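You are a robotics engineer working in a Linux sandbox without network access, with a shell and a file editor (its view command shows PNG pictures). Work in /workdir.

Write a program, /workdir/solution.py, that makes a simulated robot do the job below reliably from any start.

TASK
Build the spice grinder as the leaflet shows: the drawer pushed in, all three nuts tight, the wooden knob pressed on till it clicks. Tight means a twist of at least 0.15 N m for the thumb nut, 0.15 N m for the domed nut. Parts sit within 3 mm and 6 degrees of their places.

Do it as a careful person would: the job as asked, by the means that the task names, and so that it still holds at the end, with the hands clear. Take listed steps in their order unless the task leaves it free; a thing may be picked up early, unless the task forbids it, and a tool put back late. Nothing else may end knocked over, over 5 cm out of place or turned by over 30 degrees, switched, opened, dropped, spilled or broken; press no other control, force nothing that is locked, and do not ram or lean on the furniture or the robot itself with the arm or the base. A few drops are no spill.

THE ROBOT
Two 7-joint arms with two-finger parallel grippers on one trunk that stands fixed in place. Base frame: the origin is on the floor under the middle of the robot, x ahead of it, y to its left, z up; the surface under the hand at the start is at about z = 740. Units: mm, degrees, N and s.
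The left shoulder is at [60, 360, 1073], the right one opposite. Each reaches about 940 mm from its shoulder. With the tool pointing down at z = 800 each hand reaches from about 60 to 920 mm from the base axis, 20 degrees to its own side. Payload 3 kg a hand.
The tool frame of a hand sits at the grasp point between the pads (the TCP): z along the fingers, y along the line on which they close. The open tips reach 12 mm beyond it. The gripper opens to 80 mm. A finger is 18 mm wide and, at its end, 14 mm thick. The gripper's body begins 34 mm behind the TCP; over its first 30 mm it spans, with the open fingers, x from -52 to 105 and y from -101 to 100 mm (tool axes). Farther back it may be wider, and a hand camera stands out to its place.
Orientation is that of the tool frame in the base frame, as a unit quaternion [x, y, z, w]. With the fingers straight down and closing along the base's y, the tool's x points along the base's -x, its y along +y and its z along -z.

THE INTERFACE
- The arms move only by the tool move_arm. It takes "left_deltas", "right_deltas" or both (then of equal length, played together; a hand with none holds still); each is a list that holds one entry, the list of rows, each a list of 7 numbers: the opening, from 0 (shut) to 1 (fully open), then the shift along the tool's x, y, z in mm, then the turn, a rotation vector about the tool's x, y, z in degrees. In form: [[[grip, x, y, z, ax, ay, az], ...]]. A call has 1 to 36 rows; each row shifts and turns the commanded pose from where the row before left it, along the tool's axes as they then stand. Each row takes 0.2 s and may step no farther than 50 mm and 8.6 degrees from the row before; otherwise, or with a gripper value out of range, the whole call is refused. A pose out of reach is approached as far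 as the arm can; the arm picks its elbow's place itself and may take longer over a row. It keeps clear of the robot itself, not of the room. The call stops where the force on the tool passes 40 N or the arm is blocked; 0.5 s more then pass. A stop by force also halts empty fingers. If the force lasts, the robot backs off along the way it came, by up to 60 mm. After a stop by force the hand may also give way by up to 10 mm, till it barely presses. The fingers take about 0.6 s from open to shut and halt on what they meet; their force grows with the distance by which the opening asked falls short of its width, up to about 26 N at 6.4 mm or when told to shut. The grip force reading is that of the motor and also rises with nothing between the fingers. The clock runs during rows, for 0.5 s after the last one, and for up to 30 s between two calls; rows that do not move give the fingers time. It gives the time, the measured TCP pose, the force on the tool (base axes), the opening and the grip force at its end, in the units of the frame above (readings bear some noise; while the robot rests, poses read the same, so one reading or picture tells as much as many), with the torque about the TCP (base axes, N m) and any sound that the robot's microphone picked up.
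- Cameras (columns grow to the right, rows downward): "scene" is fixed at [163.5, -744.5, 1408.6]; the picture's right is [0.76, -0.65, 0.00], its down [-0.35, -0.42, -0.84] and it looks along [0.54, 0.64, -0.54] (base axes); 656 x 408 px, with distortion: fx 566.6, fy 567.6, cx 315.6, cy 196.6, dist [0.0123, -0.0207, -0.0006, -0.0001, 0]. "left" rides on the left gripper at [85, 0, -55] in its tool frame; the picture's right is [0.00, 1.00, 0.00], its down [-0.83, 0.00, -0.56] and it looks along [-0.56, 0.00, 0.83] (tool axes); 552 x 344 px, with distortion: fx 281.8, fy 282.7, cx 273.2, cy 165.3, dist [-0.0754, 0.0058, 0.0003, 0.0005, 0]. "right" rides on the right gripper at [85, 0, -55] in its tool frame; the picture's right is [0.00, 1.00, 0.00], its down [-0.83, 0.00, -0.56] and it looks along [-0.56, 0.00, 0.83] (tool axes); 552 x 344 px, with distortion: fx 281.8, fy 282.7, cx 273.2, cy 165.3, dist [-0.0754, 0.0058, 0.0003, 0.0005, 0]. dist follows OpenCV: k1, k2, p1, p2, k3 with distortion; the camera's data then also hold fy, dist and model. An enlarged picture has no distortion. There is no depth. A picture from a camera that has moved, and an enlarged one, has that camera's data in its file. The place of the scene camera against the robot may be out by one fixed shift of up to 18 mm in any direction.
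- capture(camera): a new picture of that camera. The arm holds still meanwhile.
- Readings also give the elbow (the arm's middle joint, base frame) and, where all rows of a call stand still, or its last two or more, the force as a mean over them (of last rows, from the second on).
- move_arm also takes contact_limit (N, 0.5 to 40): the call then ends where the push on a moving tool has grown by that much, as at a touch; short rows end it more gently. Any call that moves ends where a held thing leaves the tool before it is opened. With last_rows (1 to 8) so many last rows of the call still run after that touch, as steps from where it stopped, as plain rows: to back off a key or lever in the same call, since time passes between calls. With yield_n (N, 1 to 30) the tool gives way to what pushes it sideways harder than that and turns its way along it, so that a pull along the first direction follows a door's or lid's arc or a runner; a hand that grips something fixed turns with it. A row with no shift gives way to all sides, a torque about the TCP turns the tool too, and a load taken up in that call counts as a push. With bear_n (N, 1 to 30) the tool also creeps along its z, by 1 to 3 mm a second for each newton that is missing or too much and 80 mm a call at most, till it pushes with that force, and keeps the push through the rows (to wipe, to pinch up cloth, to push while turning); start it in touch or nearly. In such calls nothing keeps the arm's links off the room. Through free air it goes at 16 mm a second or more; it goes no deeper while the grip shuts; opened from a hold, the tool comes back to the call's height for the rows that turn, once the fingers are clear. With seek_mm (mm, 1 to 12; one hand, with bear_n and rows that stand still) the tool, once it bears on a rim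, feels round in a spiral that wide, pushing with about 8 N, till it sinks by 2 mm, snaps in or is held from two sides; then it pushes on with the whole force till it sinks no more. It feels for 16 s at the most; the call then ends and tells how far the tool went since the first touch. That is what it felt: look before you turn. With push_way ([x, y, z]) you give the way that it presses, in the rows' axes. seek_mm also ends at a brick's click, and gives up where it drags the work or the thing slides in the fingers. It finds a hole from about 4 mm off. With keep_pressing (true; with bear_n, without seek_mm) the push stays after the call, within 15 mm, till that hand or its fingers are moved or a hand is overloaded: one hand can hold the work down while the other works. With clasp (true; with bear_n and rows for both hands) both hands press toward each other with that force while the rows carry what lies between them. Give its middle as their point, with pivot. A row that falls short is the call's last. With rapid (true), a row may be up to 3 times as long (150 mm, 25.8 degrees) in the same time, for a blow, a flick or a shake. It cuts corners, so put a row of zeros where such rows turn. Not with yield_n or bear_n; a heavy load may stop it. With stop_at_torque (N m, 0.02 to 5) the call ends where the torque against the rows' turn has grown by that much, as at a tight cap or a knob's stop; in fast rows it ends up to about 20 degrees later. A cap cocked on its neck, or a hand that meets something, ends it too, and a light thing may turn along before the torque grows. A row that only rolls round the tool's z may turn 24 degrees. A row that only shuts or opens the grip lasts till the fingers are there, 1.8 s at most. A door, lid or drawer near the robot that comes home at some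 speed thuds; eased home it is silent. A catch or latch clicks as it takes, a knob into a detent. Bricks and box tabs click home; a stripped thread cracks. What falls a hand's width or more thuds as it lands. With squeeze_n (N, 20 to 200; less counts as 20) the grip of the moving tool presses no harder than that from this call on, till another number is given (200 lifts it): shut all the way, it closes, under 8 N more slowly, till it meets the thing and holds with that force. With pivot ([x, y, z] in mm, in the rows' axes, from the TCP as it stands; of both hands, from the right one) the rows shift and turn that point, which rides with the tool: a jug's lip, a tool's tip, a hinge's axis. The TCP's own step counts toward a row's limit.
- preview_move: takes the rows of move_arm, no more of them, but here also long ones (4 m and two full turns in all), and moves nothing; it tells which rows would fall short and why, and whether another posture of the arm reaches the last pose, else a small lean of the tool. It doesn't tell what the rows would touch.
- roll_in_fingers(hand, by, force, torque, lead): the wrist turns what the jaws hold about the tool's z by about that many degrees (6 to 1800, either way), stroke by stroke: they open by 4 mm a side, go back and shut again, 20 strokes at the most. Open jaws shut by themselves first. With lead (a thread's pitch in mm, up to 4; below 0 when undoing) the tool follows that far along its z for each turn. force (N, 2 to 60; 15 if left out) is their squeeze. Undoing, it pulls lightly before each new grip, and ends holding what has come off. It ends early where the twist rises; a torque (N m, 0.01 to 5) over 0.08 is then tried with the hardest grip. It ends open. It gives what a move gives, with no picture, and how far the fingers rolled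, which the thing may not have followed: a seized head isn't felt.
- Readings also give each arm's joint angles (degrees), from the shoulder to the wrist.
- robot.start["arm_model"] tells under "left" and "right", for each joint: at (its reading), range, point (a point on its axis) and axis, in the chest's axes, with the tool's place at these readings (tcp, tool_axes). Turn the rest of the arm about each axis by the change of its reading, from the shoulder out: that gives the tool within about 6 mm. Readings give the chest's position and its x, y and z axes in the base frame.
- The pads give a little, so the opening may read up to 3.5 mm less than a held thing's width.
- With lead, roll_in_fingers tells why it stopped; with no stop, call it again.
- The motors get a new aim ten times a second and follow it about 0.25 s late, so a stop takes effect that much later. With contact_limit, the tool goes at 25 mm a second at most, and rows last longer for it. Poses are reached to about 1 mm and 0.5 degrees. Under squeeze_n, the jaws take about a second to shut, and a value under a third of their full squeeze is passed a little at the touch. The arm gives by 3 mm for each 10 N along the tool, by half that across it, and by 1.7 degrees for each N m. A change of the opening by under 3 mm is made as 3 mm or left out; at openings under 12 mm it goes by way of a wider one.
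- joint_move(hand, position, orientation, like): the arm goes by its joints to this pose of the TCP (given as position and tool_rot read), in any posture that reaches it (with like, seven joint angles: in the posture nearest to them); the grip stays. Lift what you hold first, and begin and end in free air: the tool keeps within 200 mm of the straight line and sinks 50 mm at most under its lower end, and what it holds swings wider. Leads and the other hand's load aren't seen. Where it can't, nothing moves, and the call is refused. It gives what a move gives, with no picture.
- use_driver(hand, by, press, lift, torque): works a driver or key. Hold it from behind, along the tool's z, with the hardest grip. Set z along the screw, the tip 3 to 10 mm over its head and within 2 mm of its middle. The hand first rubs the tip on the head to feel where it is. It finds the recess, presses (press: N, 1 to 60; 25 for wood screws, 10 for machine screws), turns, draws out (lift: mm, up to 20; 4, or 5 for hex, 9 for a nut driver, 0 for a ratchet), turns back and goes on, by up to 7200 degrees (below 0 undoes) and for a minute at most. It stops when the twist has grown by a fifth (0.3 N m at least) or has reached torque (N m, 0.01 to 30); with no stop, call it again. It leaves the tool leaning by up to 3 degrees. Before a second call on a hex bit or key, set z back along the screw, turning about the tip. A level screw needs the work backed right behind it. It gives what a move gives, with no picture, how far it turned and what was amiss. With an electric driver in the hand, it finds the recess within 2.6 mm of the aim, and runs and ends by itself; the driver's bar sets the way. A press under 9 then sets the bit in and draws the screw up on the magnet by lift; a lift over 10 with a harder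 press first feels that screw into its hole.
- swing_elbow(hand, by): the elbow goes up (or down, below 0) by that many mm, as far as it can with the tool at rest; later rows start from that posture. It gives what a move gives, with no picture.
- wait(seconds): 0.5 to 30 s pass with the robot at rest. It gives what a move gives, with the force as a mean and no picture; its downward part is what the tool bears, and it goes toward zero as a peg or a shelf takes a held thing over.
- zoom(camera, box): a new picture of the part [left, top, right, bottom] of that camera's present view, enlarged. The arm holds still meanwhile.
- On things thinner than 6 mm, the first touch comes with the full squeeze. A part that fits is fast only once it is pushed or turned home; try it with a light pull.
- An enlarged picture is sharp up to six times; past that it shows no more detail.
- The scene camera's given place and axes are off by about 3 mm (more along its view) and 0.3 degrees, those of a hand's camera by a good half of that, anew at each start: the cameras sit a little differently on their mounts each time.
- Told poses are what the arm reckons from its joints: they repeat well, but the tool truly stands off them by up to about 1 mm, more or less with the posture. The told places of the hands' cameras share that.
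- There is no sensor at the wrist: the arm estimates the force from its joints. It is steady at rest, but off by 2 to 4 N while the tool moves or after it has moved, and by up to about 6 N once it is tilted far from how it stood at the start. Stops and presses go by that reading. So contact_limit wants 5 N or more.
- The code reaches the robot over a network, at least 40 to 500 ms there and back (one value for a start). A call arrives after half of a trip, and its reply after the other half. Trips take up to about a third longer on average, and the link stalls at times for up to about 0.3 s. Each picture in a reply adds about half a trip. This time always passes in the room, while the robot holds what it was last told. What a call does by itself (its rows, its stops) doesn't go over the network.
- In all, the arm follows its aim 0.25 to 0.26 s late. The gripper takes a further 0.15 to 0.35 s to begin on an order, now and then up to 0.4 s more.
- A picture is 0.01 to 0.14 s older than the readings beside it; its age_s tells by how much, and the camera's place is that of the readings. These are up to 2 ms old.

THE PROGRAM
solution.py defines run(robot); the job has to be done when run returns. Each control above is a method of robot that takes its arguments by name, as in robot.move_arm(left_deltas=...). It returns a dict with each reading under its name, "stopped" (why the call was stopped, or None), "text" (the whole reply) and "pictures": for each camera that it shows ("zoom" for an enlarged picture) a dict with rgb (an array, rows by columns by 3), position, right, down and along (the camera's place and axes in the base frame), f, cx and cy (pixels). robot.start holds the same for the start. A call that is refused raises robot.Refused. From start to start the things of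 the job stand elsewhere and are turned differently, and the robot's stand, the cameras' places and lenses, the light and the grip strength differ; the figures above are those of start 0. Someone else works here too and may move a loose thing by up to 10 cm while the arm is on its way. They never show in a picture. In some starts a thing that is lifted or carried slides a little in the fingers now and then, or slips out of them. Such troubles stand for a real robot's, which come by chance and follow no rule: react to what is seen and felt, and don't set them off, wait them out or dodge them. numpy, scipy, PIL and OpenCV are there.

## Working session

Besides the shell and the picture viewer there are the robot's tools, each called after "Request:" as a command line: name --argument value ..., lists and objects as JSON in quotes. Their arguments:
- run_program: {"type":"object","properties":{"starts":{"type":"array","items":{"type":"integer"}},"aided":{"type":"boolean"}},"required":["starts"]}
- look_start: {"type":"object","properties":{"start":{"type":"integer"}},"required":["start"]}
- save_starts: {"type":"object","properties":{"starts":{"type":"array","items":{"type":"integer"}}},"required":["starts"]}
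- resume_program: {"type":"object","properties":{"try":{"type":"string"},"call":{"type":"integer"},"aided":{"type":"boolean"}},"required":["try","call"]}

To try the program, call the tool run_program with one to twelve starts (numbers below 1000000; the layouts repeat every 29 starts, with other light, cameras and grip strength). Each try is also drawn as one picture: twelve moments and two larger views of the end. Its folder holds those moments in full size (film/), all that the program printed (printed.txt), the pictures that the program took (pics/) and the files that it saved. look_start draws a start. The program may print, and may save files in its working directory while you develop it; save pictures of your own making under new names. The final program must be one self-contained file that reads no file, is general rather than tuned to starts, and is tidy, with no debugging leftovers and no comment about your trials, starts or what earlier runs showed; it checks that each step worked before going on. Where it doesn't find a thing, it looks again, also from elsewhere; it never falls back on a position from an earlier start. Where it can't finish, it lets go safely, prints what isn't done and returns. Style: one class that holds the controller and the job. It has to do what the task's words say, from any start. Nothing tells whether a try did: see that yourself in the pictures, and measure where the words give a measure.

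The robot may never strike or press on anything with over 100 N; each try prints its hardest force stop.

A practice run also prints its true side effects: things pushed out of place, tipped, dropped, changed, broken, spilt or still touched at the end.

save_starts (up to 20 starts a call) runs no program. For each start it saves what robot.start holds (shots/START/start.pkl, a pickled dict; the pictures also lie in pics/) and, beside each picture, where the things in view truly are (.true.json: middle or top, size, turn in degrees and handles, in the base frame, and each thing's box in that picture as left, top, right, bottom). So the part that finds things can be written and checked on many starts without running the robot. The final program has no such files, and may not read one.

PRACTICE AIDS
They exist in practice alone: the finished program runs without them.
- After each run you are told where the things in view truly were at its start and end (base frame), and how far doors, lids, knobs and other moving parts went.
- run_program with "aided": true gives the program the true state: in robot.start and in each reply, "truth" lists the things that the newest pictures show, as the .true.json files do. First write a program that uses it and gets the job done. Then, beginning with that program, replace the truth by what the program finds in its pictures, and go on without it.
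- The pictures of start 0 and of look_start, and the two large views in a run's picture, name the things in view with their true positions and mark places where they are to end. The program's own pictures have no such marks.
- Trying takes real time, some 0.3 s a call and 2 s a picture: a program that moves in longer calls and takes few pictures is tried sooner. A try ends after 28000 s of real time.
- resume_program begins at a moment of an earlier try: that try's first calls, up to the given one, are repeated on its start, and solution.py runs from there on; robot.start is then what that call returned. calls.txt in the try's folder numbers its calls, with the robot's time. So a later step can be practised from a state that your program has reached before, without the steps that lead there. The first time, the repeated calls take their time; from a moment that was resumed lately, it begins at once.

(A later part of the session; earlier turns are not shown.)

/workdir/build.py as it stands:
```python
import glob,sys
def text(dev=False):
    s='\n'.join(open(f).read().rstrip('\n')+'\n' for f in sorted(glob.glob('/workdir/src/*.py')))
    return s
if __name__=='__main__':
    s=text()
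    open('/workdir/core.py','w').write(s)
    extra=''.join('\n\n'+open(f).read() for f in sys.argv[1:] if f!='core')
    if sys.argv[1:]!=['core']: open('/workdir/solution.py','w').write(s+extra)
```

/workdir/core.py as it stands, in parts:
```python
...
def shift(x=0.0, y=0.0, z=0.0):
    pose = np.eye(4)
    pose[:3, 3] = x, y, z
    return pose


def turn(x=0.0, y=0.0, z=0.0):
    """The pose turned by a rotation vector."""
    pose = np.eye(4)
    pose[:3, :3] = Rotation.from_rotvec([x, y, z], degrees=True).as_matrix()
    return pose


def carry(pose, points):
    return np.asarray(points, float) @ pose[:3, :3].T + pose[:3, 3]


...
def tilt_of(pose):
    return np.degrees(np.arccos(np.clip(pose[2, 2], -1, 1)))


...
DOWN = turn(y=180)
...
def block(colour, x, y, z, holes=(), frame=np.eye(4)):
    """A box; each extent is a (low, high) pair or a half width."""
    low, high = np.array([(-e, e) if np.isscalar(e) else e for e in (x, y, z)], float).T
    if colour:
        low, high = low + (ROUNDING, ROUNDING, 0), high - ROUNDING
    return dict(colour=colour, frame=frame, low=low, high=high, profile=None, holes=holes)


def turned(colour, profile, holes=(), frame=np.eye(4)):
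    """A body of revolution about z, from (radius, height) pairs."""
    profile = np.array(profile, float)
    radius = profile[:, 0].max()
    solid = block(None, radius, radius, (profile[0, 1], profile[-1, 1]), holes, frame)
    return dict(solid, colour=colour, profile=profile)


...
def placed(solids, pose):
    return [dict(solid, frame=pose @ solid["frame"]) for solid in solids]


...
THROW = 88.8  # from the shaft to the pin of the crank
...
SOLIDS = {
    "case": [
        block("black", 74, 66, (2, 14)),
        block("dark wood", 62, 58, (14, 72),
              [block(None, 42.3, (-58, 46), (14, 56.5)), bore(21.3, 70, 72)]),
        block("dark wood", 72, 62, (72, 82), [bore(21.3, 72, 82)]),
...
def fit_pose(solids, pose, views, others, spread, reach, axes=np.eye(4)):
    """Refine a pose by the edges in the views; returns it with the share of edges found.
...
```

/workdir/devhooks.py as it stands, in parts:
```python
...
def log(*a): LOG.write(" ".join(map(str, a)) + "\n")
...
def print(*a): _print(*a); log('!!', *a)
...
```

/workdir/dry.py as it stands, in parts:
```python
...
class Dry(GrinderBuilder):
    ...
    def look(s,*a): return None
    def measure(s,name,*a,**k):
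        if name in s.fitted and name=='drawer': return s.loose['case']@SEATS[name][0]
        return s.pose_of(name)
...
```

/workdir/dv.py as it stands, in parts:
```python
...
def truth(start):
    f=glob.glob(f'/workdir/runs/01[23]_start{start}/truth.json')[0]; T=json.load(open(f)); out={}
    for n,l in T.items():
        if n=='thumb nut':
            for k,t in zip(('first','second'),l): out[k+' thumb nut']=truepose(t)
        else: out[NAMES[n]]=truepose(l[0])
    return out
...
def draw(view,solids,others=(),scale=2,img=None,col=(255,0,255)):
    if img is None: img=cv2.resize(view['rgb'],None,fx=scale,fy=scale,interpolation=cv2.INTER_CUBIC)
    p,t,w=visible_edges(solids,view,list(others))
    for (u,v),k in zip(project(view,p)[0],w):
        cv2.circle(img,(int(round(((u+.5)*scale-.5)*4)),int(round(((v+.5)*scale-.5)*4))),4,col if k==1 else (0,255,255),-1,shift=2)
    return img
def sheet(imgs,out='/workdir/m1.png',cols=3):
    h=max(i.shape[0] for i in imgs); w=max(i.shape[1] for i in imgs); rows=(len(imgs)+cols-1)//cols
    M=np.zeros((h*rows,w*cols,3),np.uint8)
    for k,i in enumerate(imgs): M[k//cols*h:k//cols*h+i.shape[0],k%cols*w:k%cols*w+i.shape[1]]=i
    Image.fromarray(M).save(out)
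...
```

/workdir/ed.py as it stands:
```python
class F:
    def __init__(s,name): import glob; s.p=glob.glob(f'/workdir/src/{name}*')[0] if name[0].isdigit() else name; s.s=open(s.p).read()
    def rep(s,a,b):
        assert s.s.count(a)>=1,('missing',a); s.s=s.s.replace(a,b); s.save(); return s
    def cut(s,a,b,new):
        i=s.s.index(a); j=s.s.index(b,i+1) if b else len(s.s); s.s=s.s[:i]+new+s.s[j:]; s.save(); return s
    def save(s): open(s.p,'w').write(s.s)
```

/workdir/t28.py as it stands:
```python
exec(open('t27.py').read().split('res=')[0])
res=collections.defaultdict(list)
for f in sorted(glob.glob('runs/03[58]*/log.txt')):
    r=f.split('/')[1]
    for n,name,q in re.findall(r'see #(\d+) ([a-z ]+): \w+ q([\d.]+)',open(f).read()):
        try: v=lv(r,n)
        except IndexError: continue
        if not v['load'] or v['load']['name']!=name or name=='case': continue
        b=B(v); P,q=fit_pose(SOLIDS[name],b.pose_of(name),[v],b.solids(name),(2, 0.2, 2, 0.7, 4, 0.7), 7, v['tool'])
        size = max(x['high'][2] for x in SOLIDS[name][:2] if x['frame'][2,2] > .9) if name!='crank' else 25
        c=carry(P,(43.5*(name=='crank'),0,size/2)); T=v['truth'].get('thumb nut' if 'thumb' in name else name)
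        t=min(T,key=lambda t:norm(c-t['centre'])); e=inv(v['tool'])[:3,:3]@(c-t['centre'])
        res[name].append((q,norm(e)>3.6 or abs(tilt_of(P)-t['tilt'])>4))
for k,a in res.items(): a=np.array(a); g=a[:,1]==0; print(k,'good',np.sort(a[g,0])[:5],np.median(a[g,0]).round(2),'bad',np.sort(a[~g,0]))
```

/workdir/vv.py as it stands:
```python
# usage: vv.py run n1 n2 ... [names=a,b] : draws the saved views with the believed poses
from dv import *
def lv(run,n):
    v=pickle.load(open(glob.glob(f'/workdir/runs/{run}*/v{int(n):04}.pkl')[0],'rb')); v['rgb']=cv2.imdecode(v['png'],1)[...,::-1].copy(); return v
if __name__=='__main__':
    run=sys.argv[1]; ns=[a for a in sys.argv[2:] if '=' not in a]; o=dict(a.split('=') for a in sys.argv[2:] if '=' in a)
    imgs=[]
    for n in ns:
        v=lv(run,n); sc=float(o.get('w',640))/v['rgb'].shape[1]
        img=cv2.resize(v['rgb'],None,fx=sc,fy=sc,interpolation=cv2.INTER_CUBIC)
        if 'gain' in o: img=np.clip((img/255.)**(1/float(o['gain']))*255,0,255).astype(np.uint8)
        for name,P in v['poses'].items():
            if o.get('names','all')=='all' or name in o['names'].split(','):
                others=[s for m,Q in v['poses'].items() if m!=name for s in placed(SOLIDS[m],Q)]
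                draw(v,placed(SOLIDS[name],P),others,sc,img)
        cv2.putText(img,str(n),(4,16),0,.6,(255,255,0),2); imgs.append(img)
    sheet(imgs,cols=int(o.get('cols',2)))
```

```bash
cd /workdir; export OMP_NUM_THREADS=1; cat > tune.py <<'E'
from dv import *
from vv import lv
import re
def views(name,runs='03[58]',inhand=None):
    out=[]
    for f in sorted(glob.glob(f'runs/{runs}*/log.txt')):
        r=f.split('/')[1]
        for n in sorted({int(m) for m,q in re.findall(rf'see #(\d+) {name}: OK q([\d.]+)',open(f).read()) if float(q)>.4}):
            try: v=lv(r,n)
            except IndexError: continue
            held=bool(v['load']) and v['load']['name']==name
            if name in v['poses'] and tilt_of(v['poses'][name])<5 and (held or not v['load'] and name not in v['fitted']) and v['fx']>330 and inhand in (None,held):
                v['held']=held; v['others']=[s for m,Q in v['poses'].items() if m!=name for s in placed(SOLIDS[m],Q)]; v['id']=(r,n); out.append(v)
    return out
def evaluate(name,model,V,centre,start=None):
    Q,E,PP=[],[],[]
    for k,v in enumerate(V):
        P,q=fit_pose(model,start[k] if start else v['poses'][name],[v],v['others'],(2,2,2,.7,2,.7),3 if start else 7,v['tool'])
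        c=carry(P,centre); t=min(v['truth']['thumb nut' if 'thumb' in name else name],key=lambda t:norm(c-t['centre']))
        Q.append(q); E.append(inv(v['tool'])[:3,:3]@(c-t['centre'])); PP.append(P)
    return np.array(Q),np.array(E),PP
def tune(name,make,k,centre,V,steps=(.5,.25),small=()):
    q,e,P0=evaluate(name,make(**k),V,centre); held=np.array([v['held'] for v in V]); print(len(V),held.sum(),q.mean(),e[held].mean(0),e[~held].mean(0))
    def sc(k):
        q,e,_=evaluate(name,make(**k),V,centre,P0); m=np.clip(e[held],-4,4).mean(0); return q.mean()-.02*(m[0]**2+.5*m[2]**2),q.mean(),m,e[~held].mean(0)
    best=sc(k)
    for st in steps:
        for rep in range(2):
            for p in k:
                for d in (st,-st):
                    if p in small: d*=.4
                    while True:
                        k2=dict(k); k2[p]=round(k2[p]+d,2)
                        if k2[p]<0: break
                        s=sc(k2)
                        if s[0]>best[0]+.001: best,k=s,k2
                        else: break
        print(st,best,k,flush=True)
    return k
def pics(name,model,V,idx):
    imgs=[]
    for i in idx:
        v=V[i]; P=fit_pose(model,v['poses'][name],[v],v['others'],(2,2,2,.7,2,.7),7,v['tool'])[0]; s=560/v['rgb'].shape[1]
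        img=cv2.resize(v['rgb'],None,fx=s,fy=s,interpolation=cv2.INTER_CUBIC); imgs.append(draw(v,placed(model,P),v['others'],s,img))
    sheet(imgs,cols=2)
if __name__=='__main__':
    name=sys.argv[1]; V=views(name)
    if name=='bushing':
        make=lambda r1,r2,h1,h,c1,c2,b,cb:[turned("grey",[(r1-c1-.01,0),(r1,c1+.01),(r1,h1),(r2,h1),(r2,h-c2-.01),(r2-c2-.01,h)],[turned(None,[(b,0),(b,h-cb-.01),(b+cb+.01,h)])])]
        k=tune(name,make,dict(r1=9,r2=13,h1=6,h=15,c1=.5,c2=.5,b=6.2,cb=.5),(0,0,7.5),V,small=('r1','r2','b'))
    if name=='crank':
        make=lambda px,end,hw,top,ph,pr,hx,hy,ht,sq:[block("red",hx,hy,(0,ht),[block(None,sq,sq,(0,ht))]),block("red",(hx-.5,end),hw,(0,top)),turned("steel",[(pr,top),(pr,ph-1),(pr-1,ph)],frame=shift(px))]
        k=tune(name,make,dict(px=88.8,end=98.7,hw=8,top=8,ph=24.2,pr=4,hx=11.8,hy=11,ht=8.8,sq=4.25),(43.3,0,12.5),V,small=('hw','hy','pr','sq'))
    pickle.dump(k,open(f'tune_{name}.pkl','wb'))
E
python -c "import dv"; (python tune.py bushing > tb.txt 2>&1 &) ; sleep 2; time python tune.py crank; cat tb.txt
```

```text
18 5 0.7964743978661004 [ 1.1 -0.3 -1.1] [ 0.82 -0.02 -1.61]
0.5 (np.float64(0.7944663092068871), np.float64(0.7960455260575171), array([-0.24, -0.16, -0.22]), array([-0.29,  0.02, -0.65])) {'px': 88.8, 'end': 99.2, 'hw': 8, 'top': 8.5, 'ph': 24.7, 'pr': 4, 'hx': 12.3, 'hy': 11.2, 'ht': 8.8, 'sq': 4.45}
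0.25 (np.float64(0.8101593464760688), np.float64(0.8150822961904355), array([ 0.34, -0.17, -0.52]), array([ 0.27,  0.03, -1.17])) {'px': 89.05, 'end': 99.2, 'hw': 8, 'top': 8.25, 'ph': 24.7, 'pr': 4, 'hx': 12.05, 'hy': 11.1, 'ht': 8.8, 'sq': 4.45}
38 21 0.836944408957708 [-0.21 -0.05  0.2 ] [-0.02  0.15 -0.95]
0.5 (np.float64(0.8347193729324784), np.float64(0.8355759174932456), array([-0.17, -0.05,  0.17]), array([-0.05,  0.15, -0.93])) {'r1': 9, 'r2': 13, 'h1': 6, 'h': 15, 'c1': 0.5, 'c2': 0.5, 'b': 6.2, 'cb': 0.5}
real	0m42.888s
user	0m41.809s
sys	0m0.445s
```

```bash
cd /workdir; export OMP_NUM_THREADS=1; cat > tune2.py <<'E'
from tune import *
name=sys.argv[1]; V=views(name); V=[v for v in V if v['held']][:16]+[v for v in V if not v['held']][:10]
e=.01
if name=='ring':
    make=lambda r1,r2,h1,h,c1,c2,c3,b1,b2,hb:[turned("black",[(r1-c1-e,0),(r1,c1+e),(r1,h1),(r2-c3-e,h1),(r2,h1+c3+e),(r2,h-c2-e),(r2-c2-e,h)],[turned(None,[(b1,0),(b1,hb),(b2,h)])])]
    k=tune(name,make,dict(r1=20.3,r2=25.9,h1=11,h=22,c1=.5,c2=.6,c3=.5,b1=13,b2=17.7,hb=11),(0,0,11),V,small=('r1','r2'))
if name=='hopper':
    make=lambda r1,r2,h1,h,b1,b2,hb,lip:[turned("copper",[(r1,0),(r1,h1),(r2,h-lip-e),(r2,h)],[turned(None,[(b1,0),(b1,hb),(b2,h)])])]
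    k=tune(name,make,dict(r1=31,r2=48,h1=11,h=42,b1=27,b2=44.5,hb=11,lip=0),(0,0,21),V,steps=(1,.5,.25),small=())
if name=='shaft':
    V=[v for v in V if v['id'][0] not in ('035_start2','038_start0')]
    make=lambda r1,h1,h2,r2,h3,r3,h4,r4,h,c:[turned("steel",[(r1,0),(r1,h1),(r2,h2),(r2,h3),(r3,h3),(r3,h4-1),(r4,h4),(r4,h-c-e),(r4-c-e,h)])]
    k=tune(name,make,dict(r1=12.5,h1=11.5,h2=31.5,r2=5.88,h3=80,r3=4.8,h4=89,r4=2.85,h=103,c=.9),(0,0,51.5),V,steps=(1,.5,.25),small=('r1','r2','r3','r4','c'))
if name=='drawer':
    make=lambda w,y0,y1,h,wi,yi,fl,pw,py,ph:[block("pale wood",w,(y0,y1),(0,h),[block(None,wi,(y0,yi),(fl,h))]),block("dark wood",pw,(py,y0),(0,ph)),SOLIDS['drawer'][2]]
    k=tune(name,make,dict(w=41.5,y0=-36,y1=62,h=39,wi=36.5,yi=57,fl=4,pw=45,py=-44,ph=45),(0,0,22.5),V,steps=(1,.5))
pickle.dump((k,make(**k)),open(f'tune_{name}.pkl','wb'))
E
(for n in ring shaft; do python tune2.py $n > t_$n.txt 2>&1; done) & for n in hopper drawer; do python tune2.py $n > t_$n.txt 2>&1; done; wait; tail -n 5 t_ring.txt t_shaft.txt t_hopper.txt t_drawer.txt | sed 's/np.float64//g'
```

```text
==> t_ring.txt <==
26 16 0.6687193248940664 [-0.71  0.25  0.6 ] [-0.23  0.24  0.13]
0.5 ((0.7463893712607726), (0.7509521855352492), array([ 0.32,  0.29, -0.5 ]), array([ 0.2 ,  0.25, -0.79])) {'r1': 19.9, 'r2': 25.9, 'h1': 11, 'h': 21.5, 'c1': 0.5, 'c2': 0.6, 'c3': 0.5, 'b1': 13, 'b2': 17.7, 'hb': 11}
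0.25 ((0.7761367206038049), (0.7778678745347557), array([-0.26,  0.27,  0.2 ]), array([-0.33,  0.25,  0.31])) {'r1': 20.0, 'r2': 26.0, 'h1': 11, 'h': 21.5, 'c1': 0.5, 'c2': 0.1, 'c3': 0.75, 'b1': 13.25, 'b2': 17.7, 'hb': 11.25}

==> t_shaft.txt <==
17 9 0.5810008793874197 [-0.05  0.01 -0.52] [-0.51  0.2   0.41]
1 ((0.5864019207365891), (0.5901191240625235), array([-0.14,  0.02, -0.58]), array([-1.  ,  0.21,  1.07])) {'r1': 12.5, 'h1': 11.5, 'h2': 31.5, 'r2': 5.88, 'h3': 81, 'r3': 4.8, 'h4': 88, 'r4': 2.85, 'h': 103, 'c': 0.9}
0.5 ((0.5897884447045979), (0.5939895631328216), array([-0.12,  0.  , -0.62]), array([-1.04,  0.2 ,  0.72])) {'r1': 12.5, 'h1': 11.5, 'h2': 31.5, 'r2': 5.88, 'h3': 81, 'r3': 4.8, 'h4': 88.5, 'r4': 2.85, 'h': 102.5, 'c': 0.9}
0.25 ((0.6002187743611013), (0.6032148153711261), array([-0.31,  0.01, -0.33]), array([-1.16,  0.2 ,  0.81])) {'r1': 12.6, 'h1': 11.25, 'h2': 31.5, 'r2': 5.88, 'h3': 81, 'r3': 4.8, 'h4': 88.5, 'r4': 2.85, 'h': 102.5, 'c': 0.9}

==> t_hopper.txt <==
26 16 0.6107797966361134 [-0.32 -0.09  0.31] [0.21 0.32 0.08]
1 ((0.6680218351682956), (0.6767015849907103), array([-0.18,  0.39,  0.9 ]), array([0.11, 0.6 , 0.59])) {'r1': 31, 'r2': 48, 'h1': 11, 'h': 43, 'b1': 27, 'b2': 44.5, 'hb': 12, 'lip': 0}
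0.5 ((0.673137776489295), (0.6817499572602522), array([-0.18,  0.39,  0.89]), array([0.05, 0.56, 0.65])) {'r1': 31, 'r2': 48, 'h1': 11, 'h': 43, 'b1': 26.5, 'b2': 44.5, 'hb': 11.5, 'lip': 0}
0.25 ((0.6969635555830364), (0.6991534834651636), array([-0.16,  0.22,  0.41]), array([0.1, 0.4, 0.2])) {'r1': 30.75, 'r2': 48, 'h1': 10.75, 'h': 42.5, 'b1': 26.0, 'b2': 44.25, 'hb': 11.5, 'lip': 0}

==> t_drawer.txt <==
26 16 0.6200998526797814 [-1.19  0.2   0.45] [-1.11  0.11 -0.14]
1 ((0.6473890411104117), (0.6614885766814916), array([-0.77,  0.17, -0.48]), array([-0.85,  0.11, -0.98])) {'w': 41.5, 'y0': -36, 'y1': 62, 'h': 38, 'wi': 36.5, 'yi': 57, 'fl': 4, 'pw': 45, 'py': -44, 'ph': 45}
0.5 ((0.6787072811426784), (0.6905875943352401), array([-0.59,  0.26, -0.7 ]), array([-0.7,  0.1, -1.2])) {'w': 41.5, 'y0': -36, 'y1': 62, 'h': 38, 'wi': 36.0, 'yi': 57, 'fl': 4, 'pw': 45, 'py': -44, 'ph': 45}
```

```bash
cd /workdir; export OMP_NUM_THREADS=1; cat > p3.py <<'E'
from ed import F
f=F('20')
f.rep('THROW = 88.8','THROW = 89.0')
f.rep('''        block("red", 11.8, 11, (0, 8.8), [block(None, 4.25, 4.25, (0, 8.8))]),
        block("red", (11.3, 98.7), 8, (0, 8)),
        turned("steel", [(4, 8), (4, 23.2), (3, 24.2)], frame=shift(THROW)),''','''        block("red", 12, 11.1, (0, 8.8), [block(None, 4.45, 4.45, (0, 8.8))]),
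        block("red", (11.5, 99.2), 8, (0, 8.25)),
        turned("steel", [(4, 8.25), (4, 23.7), (3, 24.7)], frame=shift(THROW)),''')
f.cut('    "bushing": [turned','    "collar"','''    "bushing": [
        turned("grey", [(8.5, 0), (9, 0.5), (9, 6), (13, 6), (13, 14.5), (12.5, 15)],
               [turned(None, [(6.2, 0), (6.2, 14.5), (6.7, 15)])]),
    ],
''')
f.cut('        turned("black", [(20.3, 0)','    ],\n    "shaft"','''        turned("black", [(19.5, 0), (20, 0.5), (20, 11), (25.25, 11), (26, 11.75), (26, 21.5)],
               [turned(None, [(13.25, 0), (13.25, 11.25), (17.7, 21.5)])]),
''')
f.cut('        turned("copper"','    ],\n    "bridge"','''        turned("copper", [(30.75, 0), (30.75, 10.75), (48, 42.5)],
               [turned(None, [(26, 0), (26, 11.5), (44.25, 42.5)])]),
''')
f.rep('block("pale wood", 41.5, (-36, 62), (0, 39), [block(None, 36.5, (-36, 57), (4, 39))])','block("pale wood", 41.5, (-36, 62), (0, 38), [block(None, 36, (-36, 57), (4, 38))])')
F('25').rep('("crank", (THROW, 0, 24))','("crank", (THROW, 0, 24.7))')
E
python p3.py; python build.py devhooks.py; python t28.py; sed -i 's/def measure(s,name,\*a,\*\*k):/def measure(s,name,*a,**k):\n        if name in s.fitted and name=="bridge": return s.loose["case"]@SEATS[name][0]/' dry.py; time python dry.py 1 5 11 15
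```

```text
domed nut good [0.64 0.65 0.69 0.7  0.71] 0.79 bad [0.26]
drawer good [0.6  0.63 0.64 0.64 0.65] 0.69 bad [0.23 0.24 0.25 0.25 0.26 0.27 0.36]
ring good [0.57 0.57 0.6  0.62 0.62] 0.71 bad []
shaft good [0.54 0.56 0.56 0.57 0.58] 0.65 bad [0.15 0.22 0.3  0.46 0.48 0.5  0.52 0.53 0.53 0.55 0.56 0.59]
hopper good [0.46 0.46 0.47 0.49 0.49] 0.55 bad [0.5]
bridge good [0.68 0.69 0.7  0.73 0.74] 0.82 bad []
first thumb nut good [0.69 0.74 0.74 0.74 0.75] 0.79 bad []
second thumb nut good [0.63 0.73 0.75 0.75 0.77] 0.79 bad []
bushing good [0.6  0.7  0.71 0.72 0.72] 0.82 bad []
collar good [0.48 0.6  0.61 0.67 0.68] 0.7 bad []
crank good [0.57 0.69 0.69 0.7  0.7 ] 0.72 bad []
knob good [0.64 0.69 0.71 0.72 0.72] 0.8 bad [0.1  0.32 0.33 0.33]
1 OK 35s 298 domed nut:l>[440, -100] ring:l>[440, -240] case:l>[580, 20]@-105 bushing:l[0, 40]>[740, 140] knob:r>[445, -151]t80 knob:r[0, -20]>[440, -140]
5 OK 11s 256 drawer:l>[741, 180]@-75 case:l>[560, 100]@-60 bridge:r[0, 10]>[520, -320]@180 knob:r[0, -20]>[600, -220]
11 OK 14s 289 bushing:l[0, -10]>[460, -60] second nut:l>[480, 240] case:l>[620, 40]@-120 bridge:r[12, 0]>[740, -420]@180 domed nut:r[0, -10]>[520, -100] knob:r[0, -20]>[440, -180]
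15 OK 22s 290 case:l>[700, 80]@-135 drawer:l[0, 10]>[481, 440]@-75 ring:l[0, -20]>[560, 220] bridge:r[12, 0]>[740, -340]@180 crank:l[0, 10]>[771, 351]@-135 knob:r[0, -20]>[680, -200]
real	1m22.254s
user	1m22.113s
sys	0m0.124s
```

```bash
cd /workdir; export OMP_NUM_THREADS=1; cat > t29.py <<'E'
from tune import *
for name in ('hopper','drawer'):
    V=views(name,inhand=True); out=[]
    for v in V:
        P,q=fit_pose(SOLIDS[name],v['poses'][name],[v],v['others'],(2,2,2,1.5,4,1.5),7,v['tool'])
        g=inv(P)@v['tool']; tip=carry(g,(0,0,4)); ydir=g[:3,1]
        out.append((q,norm(tip[:2]) if name=='hopper' else abs(tip[0]),tip[2],np.degrees(np.arcsin(abs(ydir[2])))))
    out=np.array(out); print(name,np.median(out,0),out.std(0))
print(carry(shift(0,43.5,36.5)@turn(x=-29.5)@DOWN,(0,0,4)))
E
python t29.py
```

```text
hopper [ 0.66 41.18 33.64 30.5 ] [0.05 0.28 0.56 0.18]
drawer [ 0.71 38.79 31.32  0.42] [0.06 7.28 2.62 0.21]
[ 0.   41.53 33.02]
```

```bash
cd /workdir; python - <<'E'
from ed import F
F('25').rep('shift(0, 43.5, 36.5) @ turn(x=-29.5)','shift(0, 42.8, 36.5) @ turn(x=-30.5)').rep('for x in (-39, 39)','for x in (-38.8, 38.8)')
E
python build.py devhooks.py
```

```text
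(no output)
```

Request:
run_program --starts '[0,4,5,11,13,14,15,16,17,18]' --aided true

```text
start 0: the program ran to its end; ended at 332 s after 105 calls; force stops 0; side effects: none; picture: runs/039_start0/film.png
truly, at the start (base frame, mm): spice grinder case middle [726.0, 45.0, 813.0], turned 67.0 degrees; grinder drawer middle [537.0, 155.0, 762.0], turned -121.0 degrees; grinding ring middle [503.0, 8.0, 751.0], turned -130.0 degrees; cone shaft middle [743.0, 229.0, 791.0], turned -116.0 degrees; copper hopper middle [515.0, 315.0, 761.0], turned 106.0 degrees; iron bridge middle [758.0, -213.0, 754.0], turned -84.0 degrees; white bushing middle [811.0, -134.0, 747.0], turned -85.0 degrees; notched collar middle [528.0, -116.0, 744.0], turned 111.0 degrees; red crank middle [574.0, -133.0, 758.0], turned 7.0 degrees; thumb nut middle [526.0, -266.0, 747.0], turned 1.0 degrees; thumb nut middle [693.0, -366.0, 747.0], turned -23.0 degrees; domed nut middle [593.0, 26.0, 749.0], turned -48.0 degrees; wooden knob middle [417.0, -63.0, 754.0], turned 151.0 degrees; grinder parts rest middle [730.0, -217.0, 745.0], turned -84.0 degrees
truly, at the end (base frame, mm): spice grinder case middle [726.0, 45.0, 813.0], turned 67.0 degrees; grinder drawer middle [537.0, 155.0, 762.0], turned -121.0 degrees; grinding ring middle [503.0, 8.0, 751.0], turned -130.0 degrees; cone shaft middle [743.0, 229.0, 791.0], turned -116.0 degrees; copper hopper middle [515.0, 315.0, 761.0], turned 106.0 degrees; iron bridge middle [758.0, -213.0, 754.0], turned -84.0 degrees; white bushing middle [811.0, -134.0, 747.0], turned -85.0 degrees; notched collar middle [528.0, -116.0, 744.0], turned 111.0 degrees; red crank middle [574.0, -133.0, 758.0], turned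 7.0 degrees; thumb nut middle [526.0, -266.0, 747.0], turned 1.0 degrees; thumb nut middle [693.0, -366.0, 747.0], turned -23.0 degrees; domed nut middle [593.0, 26.0, 749.0], turned -48.0 degrees; wooden knob middle [417.0, -63.0, 754.0], turned 151.0 degrees; grinder parts rest middle [730.0, -217.0, 745.0], turned -84.0 degrees
case: there is no room to work on the case
case: there is no room to work on the case
case: there is no room to work on the case
case: there is no room to work on the case
case: there is no room to work on the case
case: there is no room to work on the case
case: there is no room to work on the case
case: there is no room to work on the case

start 4: the program ran to its end; ended at 2255 s after 1591 calls; force stops 0; side effects: none; picture: runs/039_start4/film.png
truly, at the start (base frame, mm): spice grinder case middle [828.0, 62.0, 813.0], turned -23.0 degrees; grinder drawer middle [602.0, 101.0, 762.0], turned -106.0 degrees; grinding ring middle [766.0, -79.0, 751.0], turned 175.0 degrees; cone shaft middle [783.0, 221.0, 791.0], turned -101.0 degrees; copper hopper middle [660.0, 252.0, 761.0], turned -158.0 degrees; iron bridge middle [733.0, -284.0, 754.0], turned -110.0 degrees; white bushing middle [445.0, 95.0, 747.0], turned 152.0 degrees; notched collar middle [560.0, -285.0, 744.0], turned -103.0 degrees; red crank middle [621.0, -462.0, 752.0], turned 129.0 degrees; thumb nut middle [514.0, -140.0, 747.0], turned 179.0 degrees; thumb nut middle [732.0, -174.0, 747.0], turned 62.0 degrees; domed nut middle [563.0, -48.0, 749.0], turned -19.0 degrees; wooden knob middle [447.0, -191.0, 754.0], turned -63.0 degrees; grinder parts rest middle [707.0, -275.0, 745.0], turned -110.0 degrees
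truly, at the end (base frame, mm): spice grinder case middle [684.0, 57.0, 813.0], turned -87.0 degrees; grinder drawer middle [662.0, 56.0, 776.0], turned -87.0 degrees; grinding ring middle [685.0, 58.0, 821.0], turned 136.0 degrees; cone shaft middle [685.0, 56.0, 862.0], turned -100.0 degrees; copper hopper middle [684.0, 57.0, 843.0], turned 175.0 degrees; iron bridge middle [684.0, 57.0, 868.0], turned -87.0 degrees; notched collar middle [685.0, 56.0, 886.0], turned -93.0 degrees; red crank middle [684.0, 12.0, 902.0], turned -91.0 degrees; thumb nut middle [687.0, -3.0, 879.0], turned -29.0 degrees; thumb nut middle [681.0, 117.0, 879.0], turned 54.0 degrees; domed nut middle [684.0, 54.0, 909.0], turned -46.0 degrees; wooden knob middle [684.0, -34.0, 915.0], turned -91.0 degrees
push: the drawer is not home
push: the drawer is not home
push: the drawer is not home
push: the drawer is not home
swing back: the crank does not point the right way
swing back: the crank does not point the right way
swing back: the crank does not point the right way
swing back: the crank does not point the right way
swing back: the crank does not point the right way
swing back: the crank does not point the right way
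swing back: the crank does not point the right way

start 5: the program ran to its end; ended at 1861 s after 903 calls; force stops 1, the hardest at 48 N; side effects: none; picture: runs/039_start5/film.png
truly, at the start (base frame, mm): spice grinder case middle [454.0, 95.0, 813.0], turned 7.0 degrees; grinder drawer middle [708.0, 167.0, 762.0], turned -71.0 degrees; grinding ring middle [679.0, -9.0, 751.0], turned 70.0 degrees; cone shaft middle [847.0, 282.0, 791.0], turned -86.0 degrees; copper hopper middle [572.0, 435.0, 761.0], turned 156.0 degrees; iron bridge middle [740.0, -136.0, 754.0], turned -81.0 degrees; white bushing middle [504.0, -167.0, 747.0], turned 141.0 degrees; notched collar middle [600.0, -30.0, 744.0], turned -132.0 degrees; red crank middle [463.0, -61.0, 752.0], turned -158.0 degrees; thumb nut middle [766.0, -15.0, 747.0], turned -141.0 degrees; thumb nut middle [739.0, -284.0, 747.0], turned -145.0 degrees; domed nut middle [585.0, -123.0, 749.0], turned 70.0 degrees; wooden knob middle [670.0, -254.0, 754.0], turned -31.0 degrees; grinder parts rest middle [712.0, -140.0, 745.0], turned -81.0 degrees; leaflet middle [944.0, -284.0, 873.0], turned -75.0 degrees
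truly, at the end (base frame, mm): spice grinder case middle [556.0, 130.0, 813.0], turned -45.0 degrees; grinder drawer middle [540.0, 113.0, 776.0], turned -45.0 degrees; grinding ring middle [555.0, 130.0, 821.0], turned 60.0 degrees; cone shaft middle [555.0, 129.0, 862.0], turned -55.0 degrees; copper hopper middle [556.0, 129.0, 843.0], turned 171.0 degrees; iron bridge middle [555.0, 130.0, 868.0], turned -45.0 degrees; notched collar middle [556.0, 129.0, 886.0], turned 109.0 degrees; red crank middle [586.0, 98.0, 902.0], turned -46.0 degrees; thumb nut middle [513.0, 172.0, 879.0], turned 97.0 degrees; thumb nut middle [598.0, 87.0, 879.0], turned -83.0 degrees; domed nut middle [557.0, 128.0, 909.0], turned 89.0 degrees; wooden knob middle [618.0, 65.0, 916.0], turned -64.0 degrees
tighten domed: the case is not where it was
tighten domed: the domed nut is not tight
tighten domed: there is no free path for the left hand

start 11: the program ran to its end; ended at 2143 s after 960 calls; force stops 1, the hardest at 40 N; side effects: grinder knob is still touched; picture: runs/039_start11/film.png
truly, at the start (base frame, mm): spice grinder case middle [805.0, 92.0, 813.0], turned -116.0 degrees; grinder drawer middle [627.0, 282.0, 762.0], turned -124.0 degrees; grinding ring middle [839.0, 391.0, 751.0], turned 144.0 degrees; cone shaft middle [841.0, 294.0, 791.0], turned -82.0 degrees; copper hopper middle [633.0, 440.0, 761.0], turned -174.0 degrees; iron bridge middle [846.0, -194.0, 754.0], turned -86.0 degrees; white bushing middle [670.0, 40.0, 747.0], turned 47.0 degrees; notched collar middle [529.0, -130.0, 744.0], turned 117.0 degrees; red crank middle [694.0, -132.0, 752.0], turned 113.0 degrees; thumb nut middle [660.0, -293.0, 747.0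], turned -58.0 degrees; thumb nut middle [627.0, 121.0, 747.0], turned 143.0 degrees; domed nut middle [555.0, -67.0, 749.0], turned 46.0 degrees; wooden knob middle [405.0, -192.0, 754.0], turned -116.0 degrees; grinder parts rest middle [818.0, -195.0, 745.0], turned -86.0 degrees; leaflet middle [1010.0, -261.0, 873.0], turned -83.0 degrees
truly, at the end (base frame, mm): spice grinder case middle [707.0, 60.0, 813.0], turned -147.0 degrees; grinder drawer middle [696.0, 78.0, 776.0], turned -147.0 degrees; grinding ring middle [707.0, 60.0, 821.0], turned 169.0 degrees; cone shaft middle [708.0, 60.0, 861.0], turned 23.0 degrees; copper hopper middle [707.0, 59.0, 843.0], turned -172.0 degrees; iron bridge middle [707.0, 60.0, 868.0], turned -147.0 degrees; white bushing middle [708.0, 60.0, 874.0], turned 48.0 degrees; notched collar middle [708.0, 61.0, 886.0], turned 109.0 degrees; red crank middle [672.0, 36.0, 903.0], turned -146.0 degrees; thumb nut middle [758.0, 92.0, 879.0], turned -146.0 degrees; thumb nut middle [657.0, 27.0, 879.0], turned -118.0 degrees; wooden knob middle [633.0, 9.0, 940.0], turned -75.0 degrees; grinder parts rest middle [819.0, -197.0, 745.0], turned -88.0 degrees
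case: the bushing is not where it was
tighten domed: there is no free path for the left hand
tighten domed: row 1 steps farther than a row can; nothing moved
knob: the knob slipped out of the fingers
knob: the knob slipped out of the fingers
knob: the crank is not seen
knob: the crank is not seen
knob: the crank is not seen
knob: the crank is not seen
knob: the crank is not seen
knob: the crank is not seen

start 13: the program ran to its end; ended at 1409 s after 567 calls; force stops 0; side effects: none; picture: runs/039_start13/film.png
truly, at the start (base frame, mm): spice grinder case middle [616.0, -75.0, 813.0], turned 169.0 degrees; grinder drawer middle [516.0, 100.0, 762.0], turned 90.0 degrees; grinding ring middle [877.0, -94.0, 751.0], turned 125.0 degrees; cone shaft middle [746.0, 125.0, 791.0], turned -64.0 degrees; copper hopper middle [587.0, 281.0, 761.0], turned -129.0 degrees; iron bridge middle [663.0, -272.0, 754.0], turned -70.0 degrees; white bushing middle [436.0, -240.0, 747.0], turned -129.0 degrees; notched collar middle [455.0, -82.0, 744.0], turned -65.0 degrees; red crank middle [682.0, -463.0, 752.0], turned 77.0 degrees; thumb nut middle [763.0, -101.0, 747.0], turned 150.0 degrees; thumb nut middle [452.0, -442.0, 747.0], turned -172.0 degrees; domed nut middle [482.0, -148.0, 749.0], turned -130.0 degrees; wooden knob middle [743.0, -196.0, 754.0], turned 25.0 degrees; grinder parts rest middle [637.0, -282.0, 745.0], turned -70.0 degrees
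truly, at the end (base frame, mm): spice grinder case middle [620.0, -43.0, 813.0], turned -168.0 degrees; grinder drawer middle [616.0, -22.0, 776.0], turned -168.0 degrees; grinding ring middle [621.0, -43.0, 821.0], turned 59.0 degrees; cone shaft middle [620.0, -43.0, 862.0], turned 3.0 degrees; copper hopper middle [620.0, -43.0, 843.0], turned -132.0 degrees; iron bridge middle [620.0, -43.0, 868.0], turned 11.0 degrees; white bushing middle [619.0, -43.0, 873.0], turned -123.0 degrees; notched collar middle [619.0, -43.0, 885.0], turned -74.0 degrees; red crank middle [576.0, -52.0, 902.0], turned -168.0 degrees; thumb nut middle [679.0, -31.0, 879.0], turned 35.0 degrees; thumb nut middle [561.0, -55.0, 879.0], turned -109.0 degrees; domed nut middle [618.0, -43.0, 909.0], turned -124.0 degrees; wooden knob middle [531.0, -61.0, 915.0], turned -80.0 degrees

start 14: the program ran to its end; ended at 1317 s after 568 calls; force stops 0; side effects: none; picture: runs/039_start14/film.png
truly, at the start (base frame, mm): spice grinder case middle [752.0, 54.0, 813.0], turned 100.0 degrees; grinder drawer middle [468.0, 102.0, 762.0], turned 90.0 degrees; grinding ring middle [817.0, 211.0, 751.0], turned 161.0 degrees; cone shaft middle [713.0, 339.0, 791.0], turned -103.0 degrees; copper hopper middle [529.0, 266.0, 761.0], turned 36.0 degrees; iron bridge middle [804.0, -164.0, 754.0], turned -107.0 degrees; white bushing middle [810.0, 280.0, 747.0], turned 114.0 degrees; notched collar middle [544.0, -318.0, 744.0], turned 141.0 degrees; red crank middle [606.0, -140.0, 752.0], turned 5.0 degrees; thumb nut middle [606.0, 153.0, 747.0], turned -24.0 degrees; thumb nut middle [584.0, 26.0, 747.0], turned -113.0 degrees; domed nut middle [563.0, -58.0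, 749.0], turned -141.0 degrees; wooden knob middle [594.0, -217.0, 754.0], turned 74.0 degrees; grinder parts rest middle [778.0, -155.0, 745.0], turned -107.0 degrees; leaflet middle [983.0, -165.0, 873.0], turned -88.0 degrees
truly, at the end (base frame, mm): spice grinder case middle [679.0, 20.0, 813.0], turned -133.0 degrees; grinder drawer middle [663.0, 35.0, 776.0], turned -133.0 degrees; grinding ring middle [680.0, 21.0, 821.0], turned 163.0 degrees; copper hopper middle [679.0, 20.0, 843.0], turned 38.0 degrees; iron bridge middle [679.0, 21.0, 868.0], turned -133.0 degrees; notched collar middle [679.0, 20.0, 886.0], turned 168.0 degrees; red crank middle [649.0, -12.0, 902.0], turned -133.0 degrees; thumb nut middle [639.0, -24.0, 879.0], turned 134.0 degrees; thumb nut middle [720.0, 64.0, 879.0], turned -174.0 degrees; domed nut middle [678.0, 19.0, 909.0], turned -77.0 degrees; wooden knob middle [618.0, -45.0, 916.0], turned -40.0 degrees

start 15: the program ran to its end; ended at 1548 s after 697 calls; force stops 0; side effects: none; picture: runs/039_start15/film.png
truly, at the start (base frame, mm): spice grinder case middle [739.0, 100.0, 813.0], turned 91.0 degrees; grinder drawer middle [546.0, 163.0, 762.0], turned 72.0 degrees; grinding ring middle [893.0, 277.0, 751.0], turned -164.0 degrees; cone shaft middle [804.0, 346.0, 791.0], turned -80.0 degrees; copper hopper middle [661.0, 339.0, 761.0], turned 52.0 degrees; iron bridge middle [842.0, -104.0, 754.0], turned -89.0 degrees; white bushing middle [827.0, -225.0, 747.0], turned -36.0 degrees; notched collar middle [548.0, -142.0, 744.0], turned 83.0 degrees; red crank middle [855.0, 142.0, 752.0], turned 101.0 degrees; thumb nut middle [501.0, 32.0, 747.0], turned 76.0 degrees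; thumb nut middle [722.0, -73.0, 747.0], turned 134.0 degrees; domed nut middle [621.0, -38.0, 749.0], turned -111.0 degrees; wooden knob middle [659.0, -211.0, 754.0], turned 25.0 degrees
truly, at the end (base frame, mm): spice grinder case middle [700.0, 78.0, 813.0], turned -147.0 degrees; grinder drawer middle [687.0, 96.0, 776.0], turned -147.0 degrees; grinding ring middle [700.0, 78.0, 821.0], turned -174.0 degrees; copper hopper middle [700.0, 77.0, 843.0], turned 55.0 degrees; iron bridge middle [700.0, 77.0, 868.0], turned -147.0 degrees; notched collar middle [699.0, 77.0, 885.0], turned 79.0 degrees; red crank middle [662.0, 54.0, 902.0], turned -148.0 degrees; thumb nut middle [750.0, 110.0, 879.0], turned 1.0 degrees; thumb nut middle [650.0, 45.0, 879.0], turned 77.0 degrees; domed nut middle [698.0, 77.0, 909.0], turned 77.0 degrees; wooden knob middle [624.0, 29.0, 916.0], turned -27.0 degrees
knob: the crank is not seen
knob: the crank is not seen
knob: the knob is not where it was

start 16: the program ran to its end; ended at 2495 s after 1166 calls; force stops 3, the hardest at 50 N; side effects: none; picture: runs/039_start16/film.png
truly, at the start (base frame, mm): spice grinder case middle [694.0, 52.0, 813.0], turned 56.0 degrees; grinder drawer middle [604.0, 292.0, 762.0], turned 66.0 degrees; grinding ring middle [857.0, 186.0, 751.0], turned 86.0 degrees; cone shaft middle [723.0, 199.0, 791.0], turned -55.0 degrees; copper hopper middle [616.0, 429.0, 761.0], turned -172.0 degrees; iron bridge middle [808.0, -180.0, 754.0], turned -90.0 degrees; white bushing middle [512.0, 43.0, 747.0], turned 135.0 degrees; notched collar middle [613.0, -289.0, 744.0], turned -127.0 degrees; red crank middle [854.0, -30.0, 752.0], turned 96.0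 degrees; thumb nut middle [753.0, -76.0, 747.0], turned 79.0 degrees; thumb nut middle [578.0, -193.0, 747.0], turned -97.0 degrees; domed nut middle [483.0, -43.0, 749.0], turned 109.0 degrees; wooden knob middle [625.0, -94.0, 754.0], turned -137.0 degrees; grinder parts rest middle [780.0, -180.0, 745.0], turned -90.0 degrees; leaflet middle [1026.0, -300.0, 873.0], turned -95.0 degrees
truly, at the end (base frame, mm): spice grinder case middle [638.0, 81.0, 813.0], turned -159.0 degrees; grinder drawer middle [630.0, 101.0, 776.0], turned -159.0 degrees; grinding ring middle [639.0, 81.0, 821.0], turned 127.0 degrees; copper hopper middle [639.0, 81.0, 843.0], turned -166.0 degrees; iron bridge middle [638.0, 81.0, 868.0], turned -159.0 degrees; white bushing middle [639.0, 81.0, 874.0], turned 156.0 degrees; notched collar middle [640.0, 81.0, 885.0], turned -124.0 degrees; red crank middle [677.0, 59.0, 903.0], turned -31.0 degrees; thumb nut middle [694.0, 102.0, 879.0], turned -36.0 degrees; thumb nut middle [582.0, 59.0, 879.0], turned -17.0 degrees; domed nut middle [640.0, 81.0, 909.0], turned -135.0 degrees; wooden knob middle [625.0, -94.0, 754.0], turned -137.0 degrees; grinder parts rest middle [781.0, -181.0, 745.0], turned -90.0 degrees
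drawer: the drawer has shifted in the fingers
drawer: the drawer does not go in
ring: the ring slipped out of the fingers
bridge: the bridge slipped out of the fingers
tighten domed: the left hand met something
tighten domed: the domed nut is not tight
tighten domed: the left hand was stopped on its way
tighten domed: the left hand was stopped on its way
tighten domed: the domed nut is not tight
tighten domed: there is no free path for the right hand
tighten domed: there is no free path for the right hand
tighten domed: there is no free path for the right hand

start 17: the program ran to its end; ended at 1600 s after 675 calls; force stops 8, the hardest at 60 N; side effects: grinder crank is still touched; picture: runs/039_start17/film.png
truly, at the start (base frame, mm): spice grinder case middle [742.0, 48.0, 813.0], turned -90.0 degrees; grinder drawer middle [550.0, 204.0, 762.0], turned 113.0 degrees; grinding ring middle [830.0, 215.0, 751.0], turned -24.0 degrees; cone shaft middle [823.0, 334.0, 791.0], turned -71.0 degrees; copper hopper middle [509.0, 405.0, 761.0], turned 86.0 degrees; iron bridge middle [785.0, -155.0, 754.0], turned -106.0 degrees; white bushing middle [551.0, 90.0, 747.0], turned 146.0 degrees; notched collar middle [622.0, -6.0, 744.0], turned 26.0 degrees; red crank middle [880.0, 74.0, 752.0], turned -53.0 degrees; thumb nut middle [681.0, -332.0, 747.0], turned 31.0 degrees; thumb nut middle [444.0, -154.0, 747.0], turned 178.0 degrees; domed nut middle [803.0, -331.0, 749.0], turned 149.0 degrees; wooden knob middle [502.0, -63.0, 754.0], turned -173.0 degrees; grinder parts rest middle [759.0, -147.0, 745.0], turned -106.0 degrees
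truly, at the end (base frame, mm): spice grinder case middle [705.0, 21.0, 813.0], turned -141.0 degrees; grinder drawer middle [691.0, 38.0, 776.0], turned -141.0 degrees; grinding ring middle [706.0, 22.0, 821.0], turned -4.0 degrees; cone shaft middle [705.0, 21.0, 862.0], turned -148.0 degrees; copper hopper middle [705.0, 22.0, 843.0], turned 81.0 degrees; iron bridge middle [705.0, 21.0, 868.0], turned -141.0 degrees; notched collar middle [705.0, 20.0, 886.0], turned 26.0 degrees; red crank middle [671.0, -8.0, 902.0], turned -139.0 degrees; thumb nut middle [659.0, -17.0, 879.0], turned -75.0 degrees; domed nut middle [704.0, 20.0, 909.0], turned -5.0 degrees; wooden knob middle [502.0, -63.0, 754.0], turned -173.0 degrees; grinder parts rest middle [758.0, -147.0, 745.0], turned -106.0 degrees
second thumb nut: the second thumb nut is not where it was
knob: the hand met something over the knob
knob: the hand met something over the knob
knob: the hand met something over the knob
knob: the hand met something over the knob
knob: the hand met something over the knob
knob: the hand met something over the knob
knob: the hand met something over the knob
knob: the hand met something over the knob

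start 18: the program ran to its end; ended at 1052 s after 453 calls; force stops 1, the hardest at 44 N; side effects: none; picture: runs/039_start18/film.png
truly, at the start (base frame, mm): spice grinder case middle [491.0, 107.0, 813.0], turned -122.0 degrees; grinder drawer middle [742.0, 33.0, 762.0], turned -172.0 degrees; grinding ring middle [847.0, 277.0, 751.0], turned -16.0 degrees; cone shaft middle [775.0, 184.0, 791.0], turned -130.0 degrees; copper hopper middle [590.0, 321.0, 761.0], turned 146.0 degrees; iron bridge middle [743.0, -159.0, 754.0], turned -90.0 degrees; white bushing middle [857.0, 40.0, 747.0], turned -61.0 degrees; notched collar middle [776.0, -276.0, 744.0], turned 161.0 degrees; red crank middle [640.0, -323.0, 752.0], turned 81.0 degrees; thumb nut middle [557.0, -160.0, 747.0], turned 70.0 degrees; thumb nut middle [506.0, -68.0, 747.0], turned 174.0 degrees; domed nut middle [580.0, -292.0, 749.0], turned 73.0 degrees; wooden knob middle [477.0, -174.0, 754.0], turned 92.0 degrees; grinder parts rest middle [715.0, -159.0, 745.0], turned -90.0 degrees
truly, at the end (base frame, mm): spice grinder case middle [575.0, 62.0, 813.0], turned -107.0 degrees; grinder drawer middle [554.0, 68.0, 776.0], turned -107.0 degrees; grinding ring middle [576.0, 61.0, 821.0], turned 11.0 degrees; copper hopper middle [575.0, 62.0, 843.0], turned 158.0 degrees; iron bridge middle [575.0, 62.0, 868.0], turned -108.0 degrees; white bushing middle [575.0, 63.0, 874.0], turned 150.0 degrees; notched collar middle [574.0, 63.0, 887.0], turned -180.0 degrees; red crank middle [550.0, 101.0, 896.0], turned 122.0 degrees; thumb nut middle [557.0, 5.0, 879.0], turned -160.0 degrees; thumb nut middle [593.0, 119.0, 879.0], turned 64.0 degrees; domed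 nut middle [573.0, 64.0, 915.0], turned -175.0 degrees; wooden knob middle [477.0, -174.0, 754.0], turned 92.0 degrees
tighten domed: the right hand was stopped on its way
tighten domed: there is no free path for the left hand
tighten domed: there is no free path for the left hand
tighten domed: there is no free path for the left hand
tighten domed: there is no free path for the left hand
tighten domed: there is no free path for the left hand
tighten domed: there is no free path for the left hand
tighten domed: there is no free path for the left hand
```

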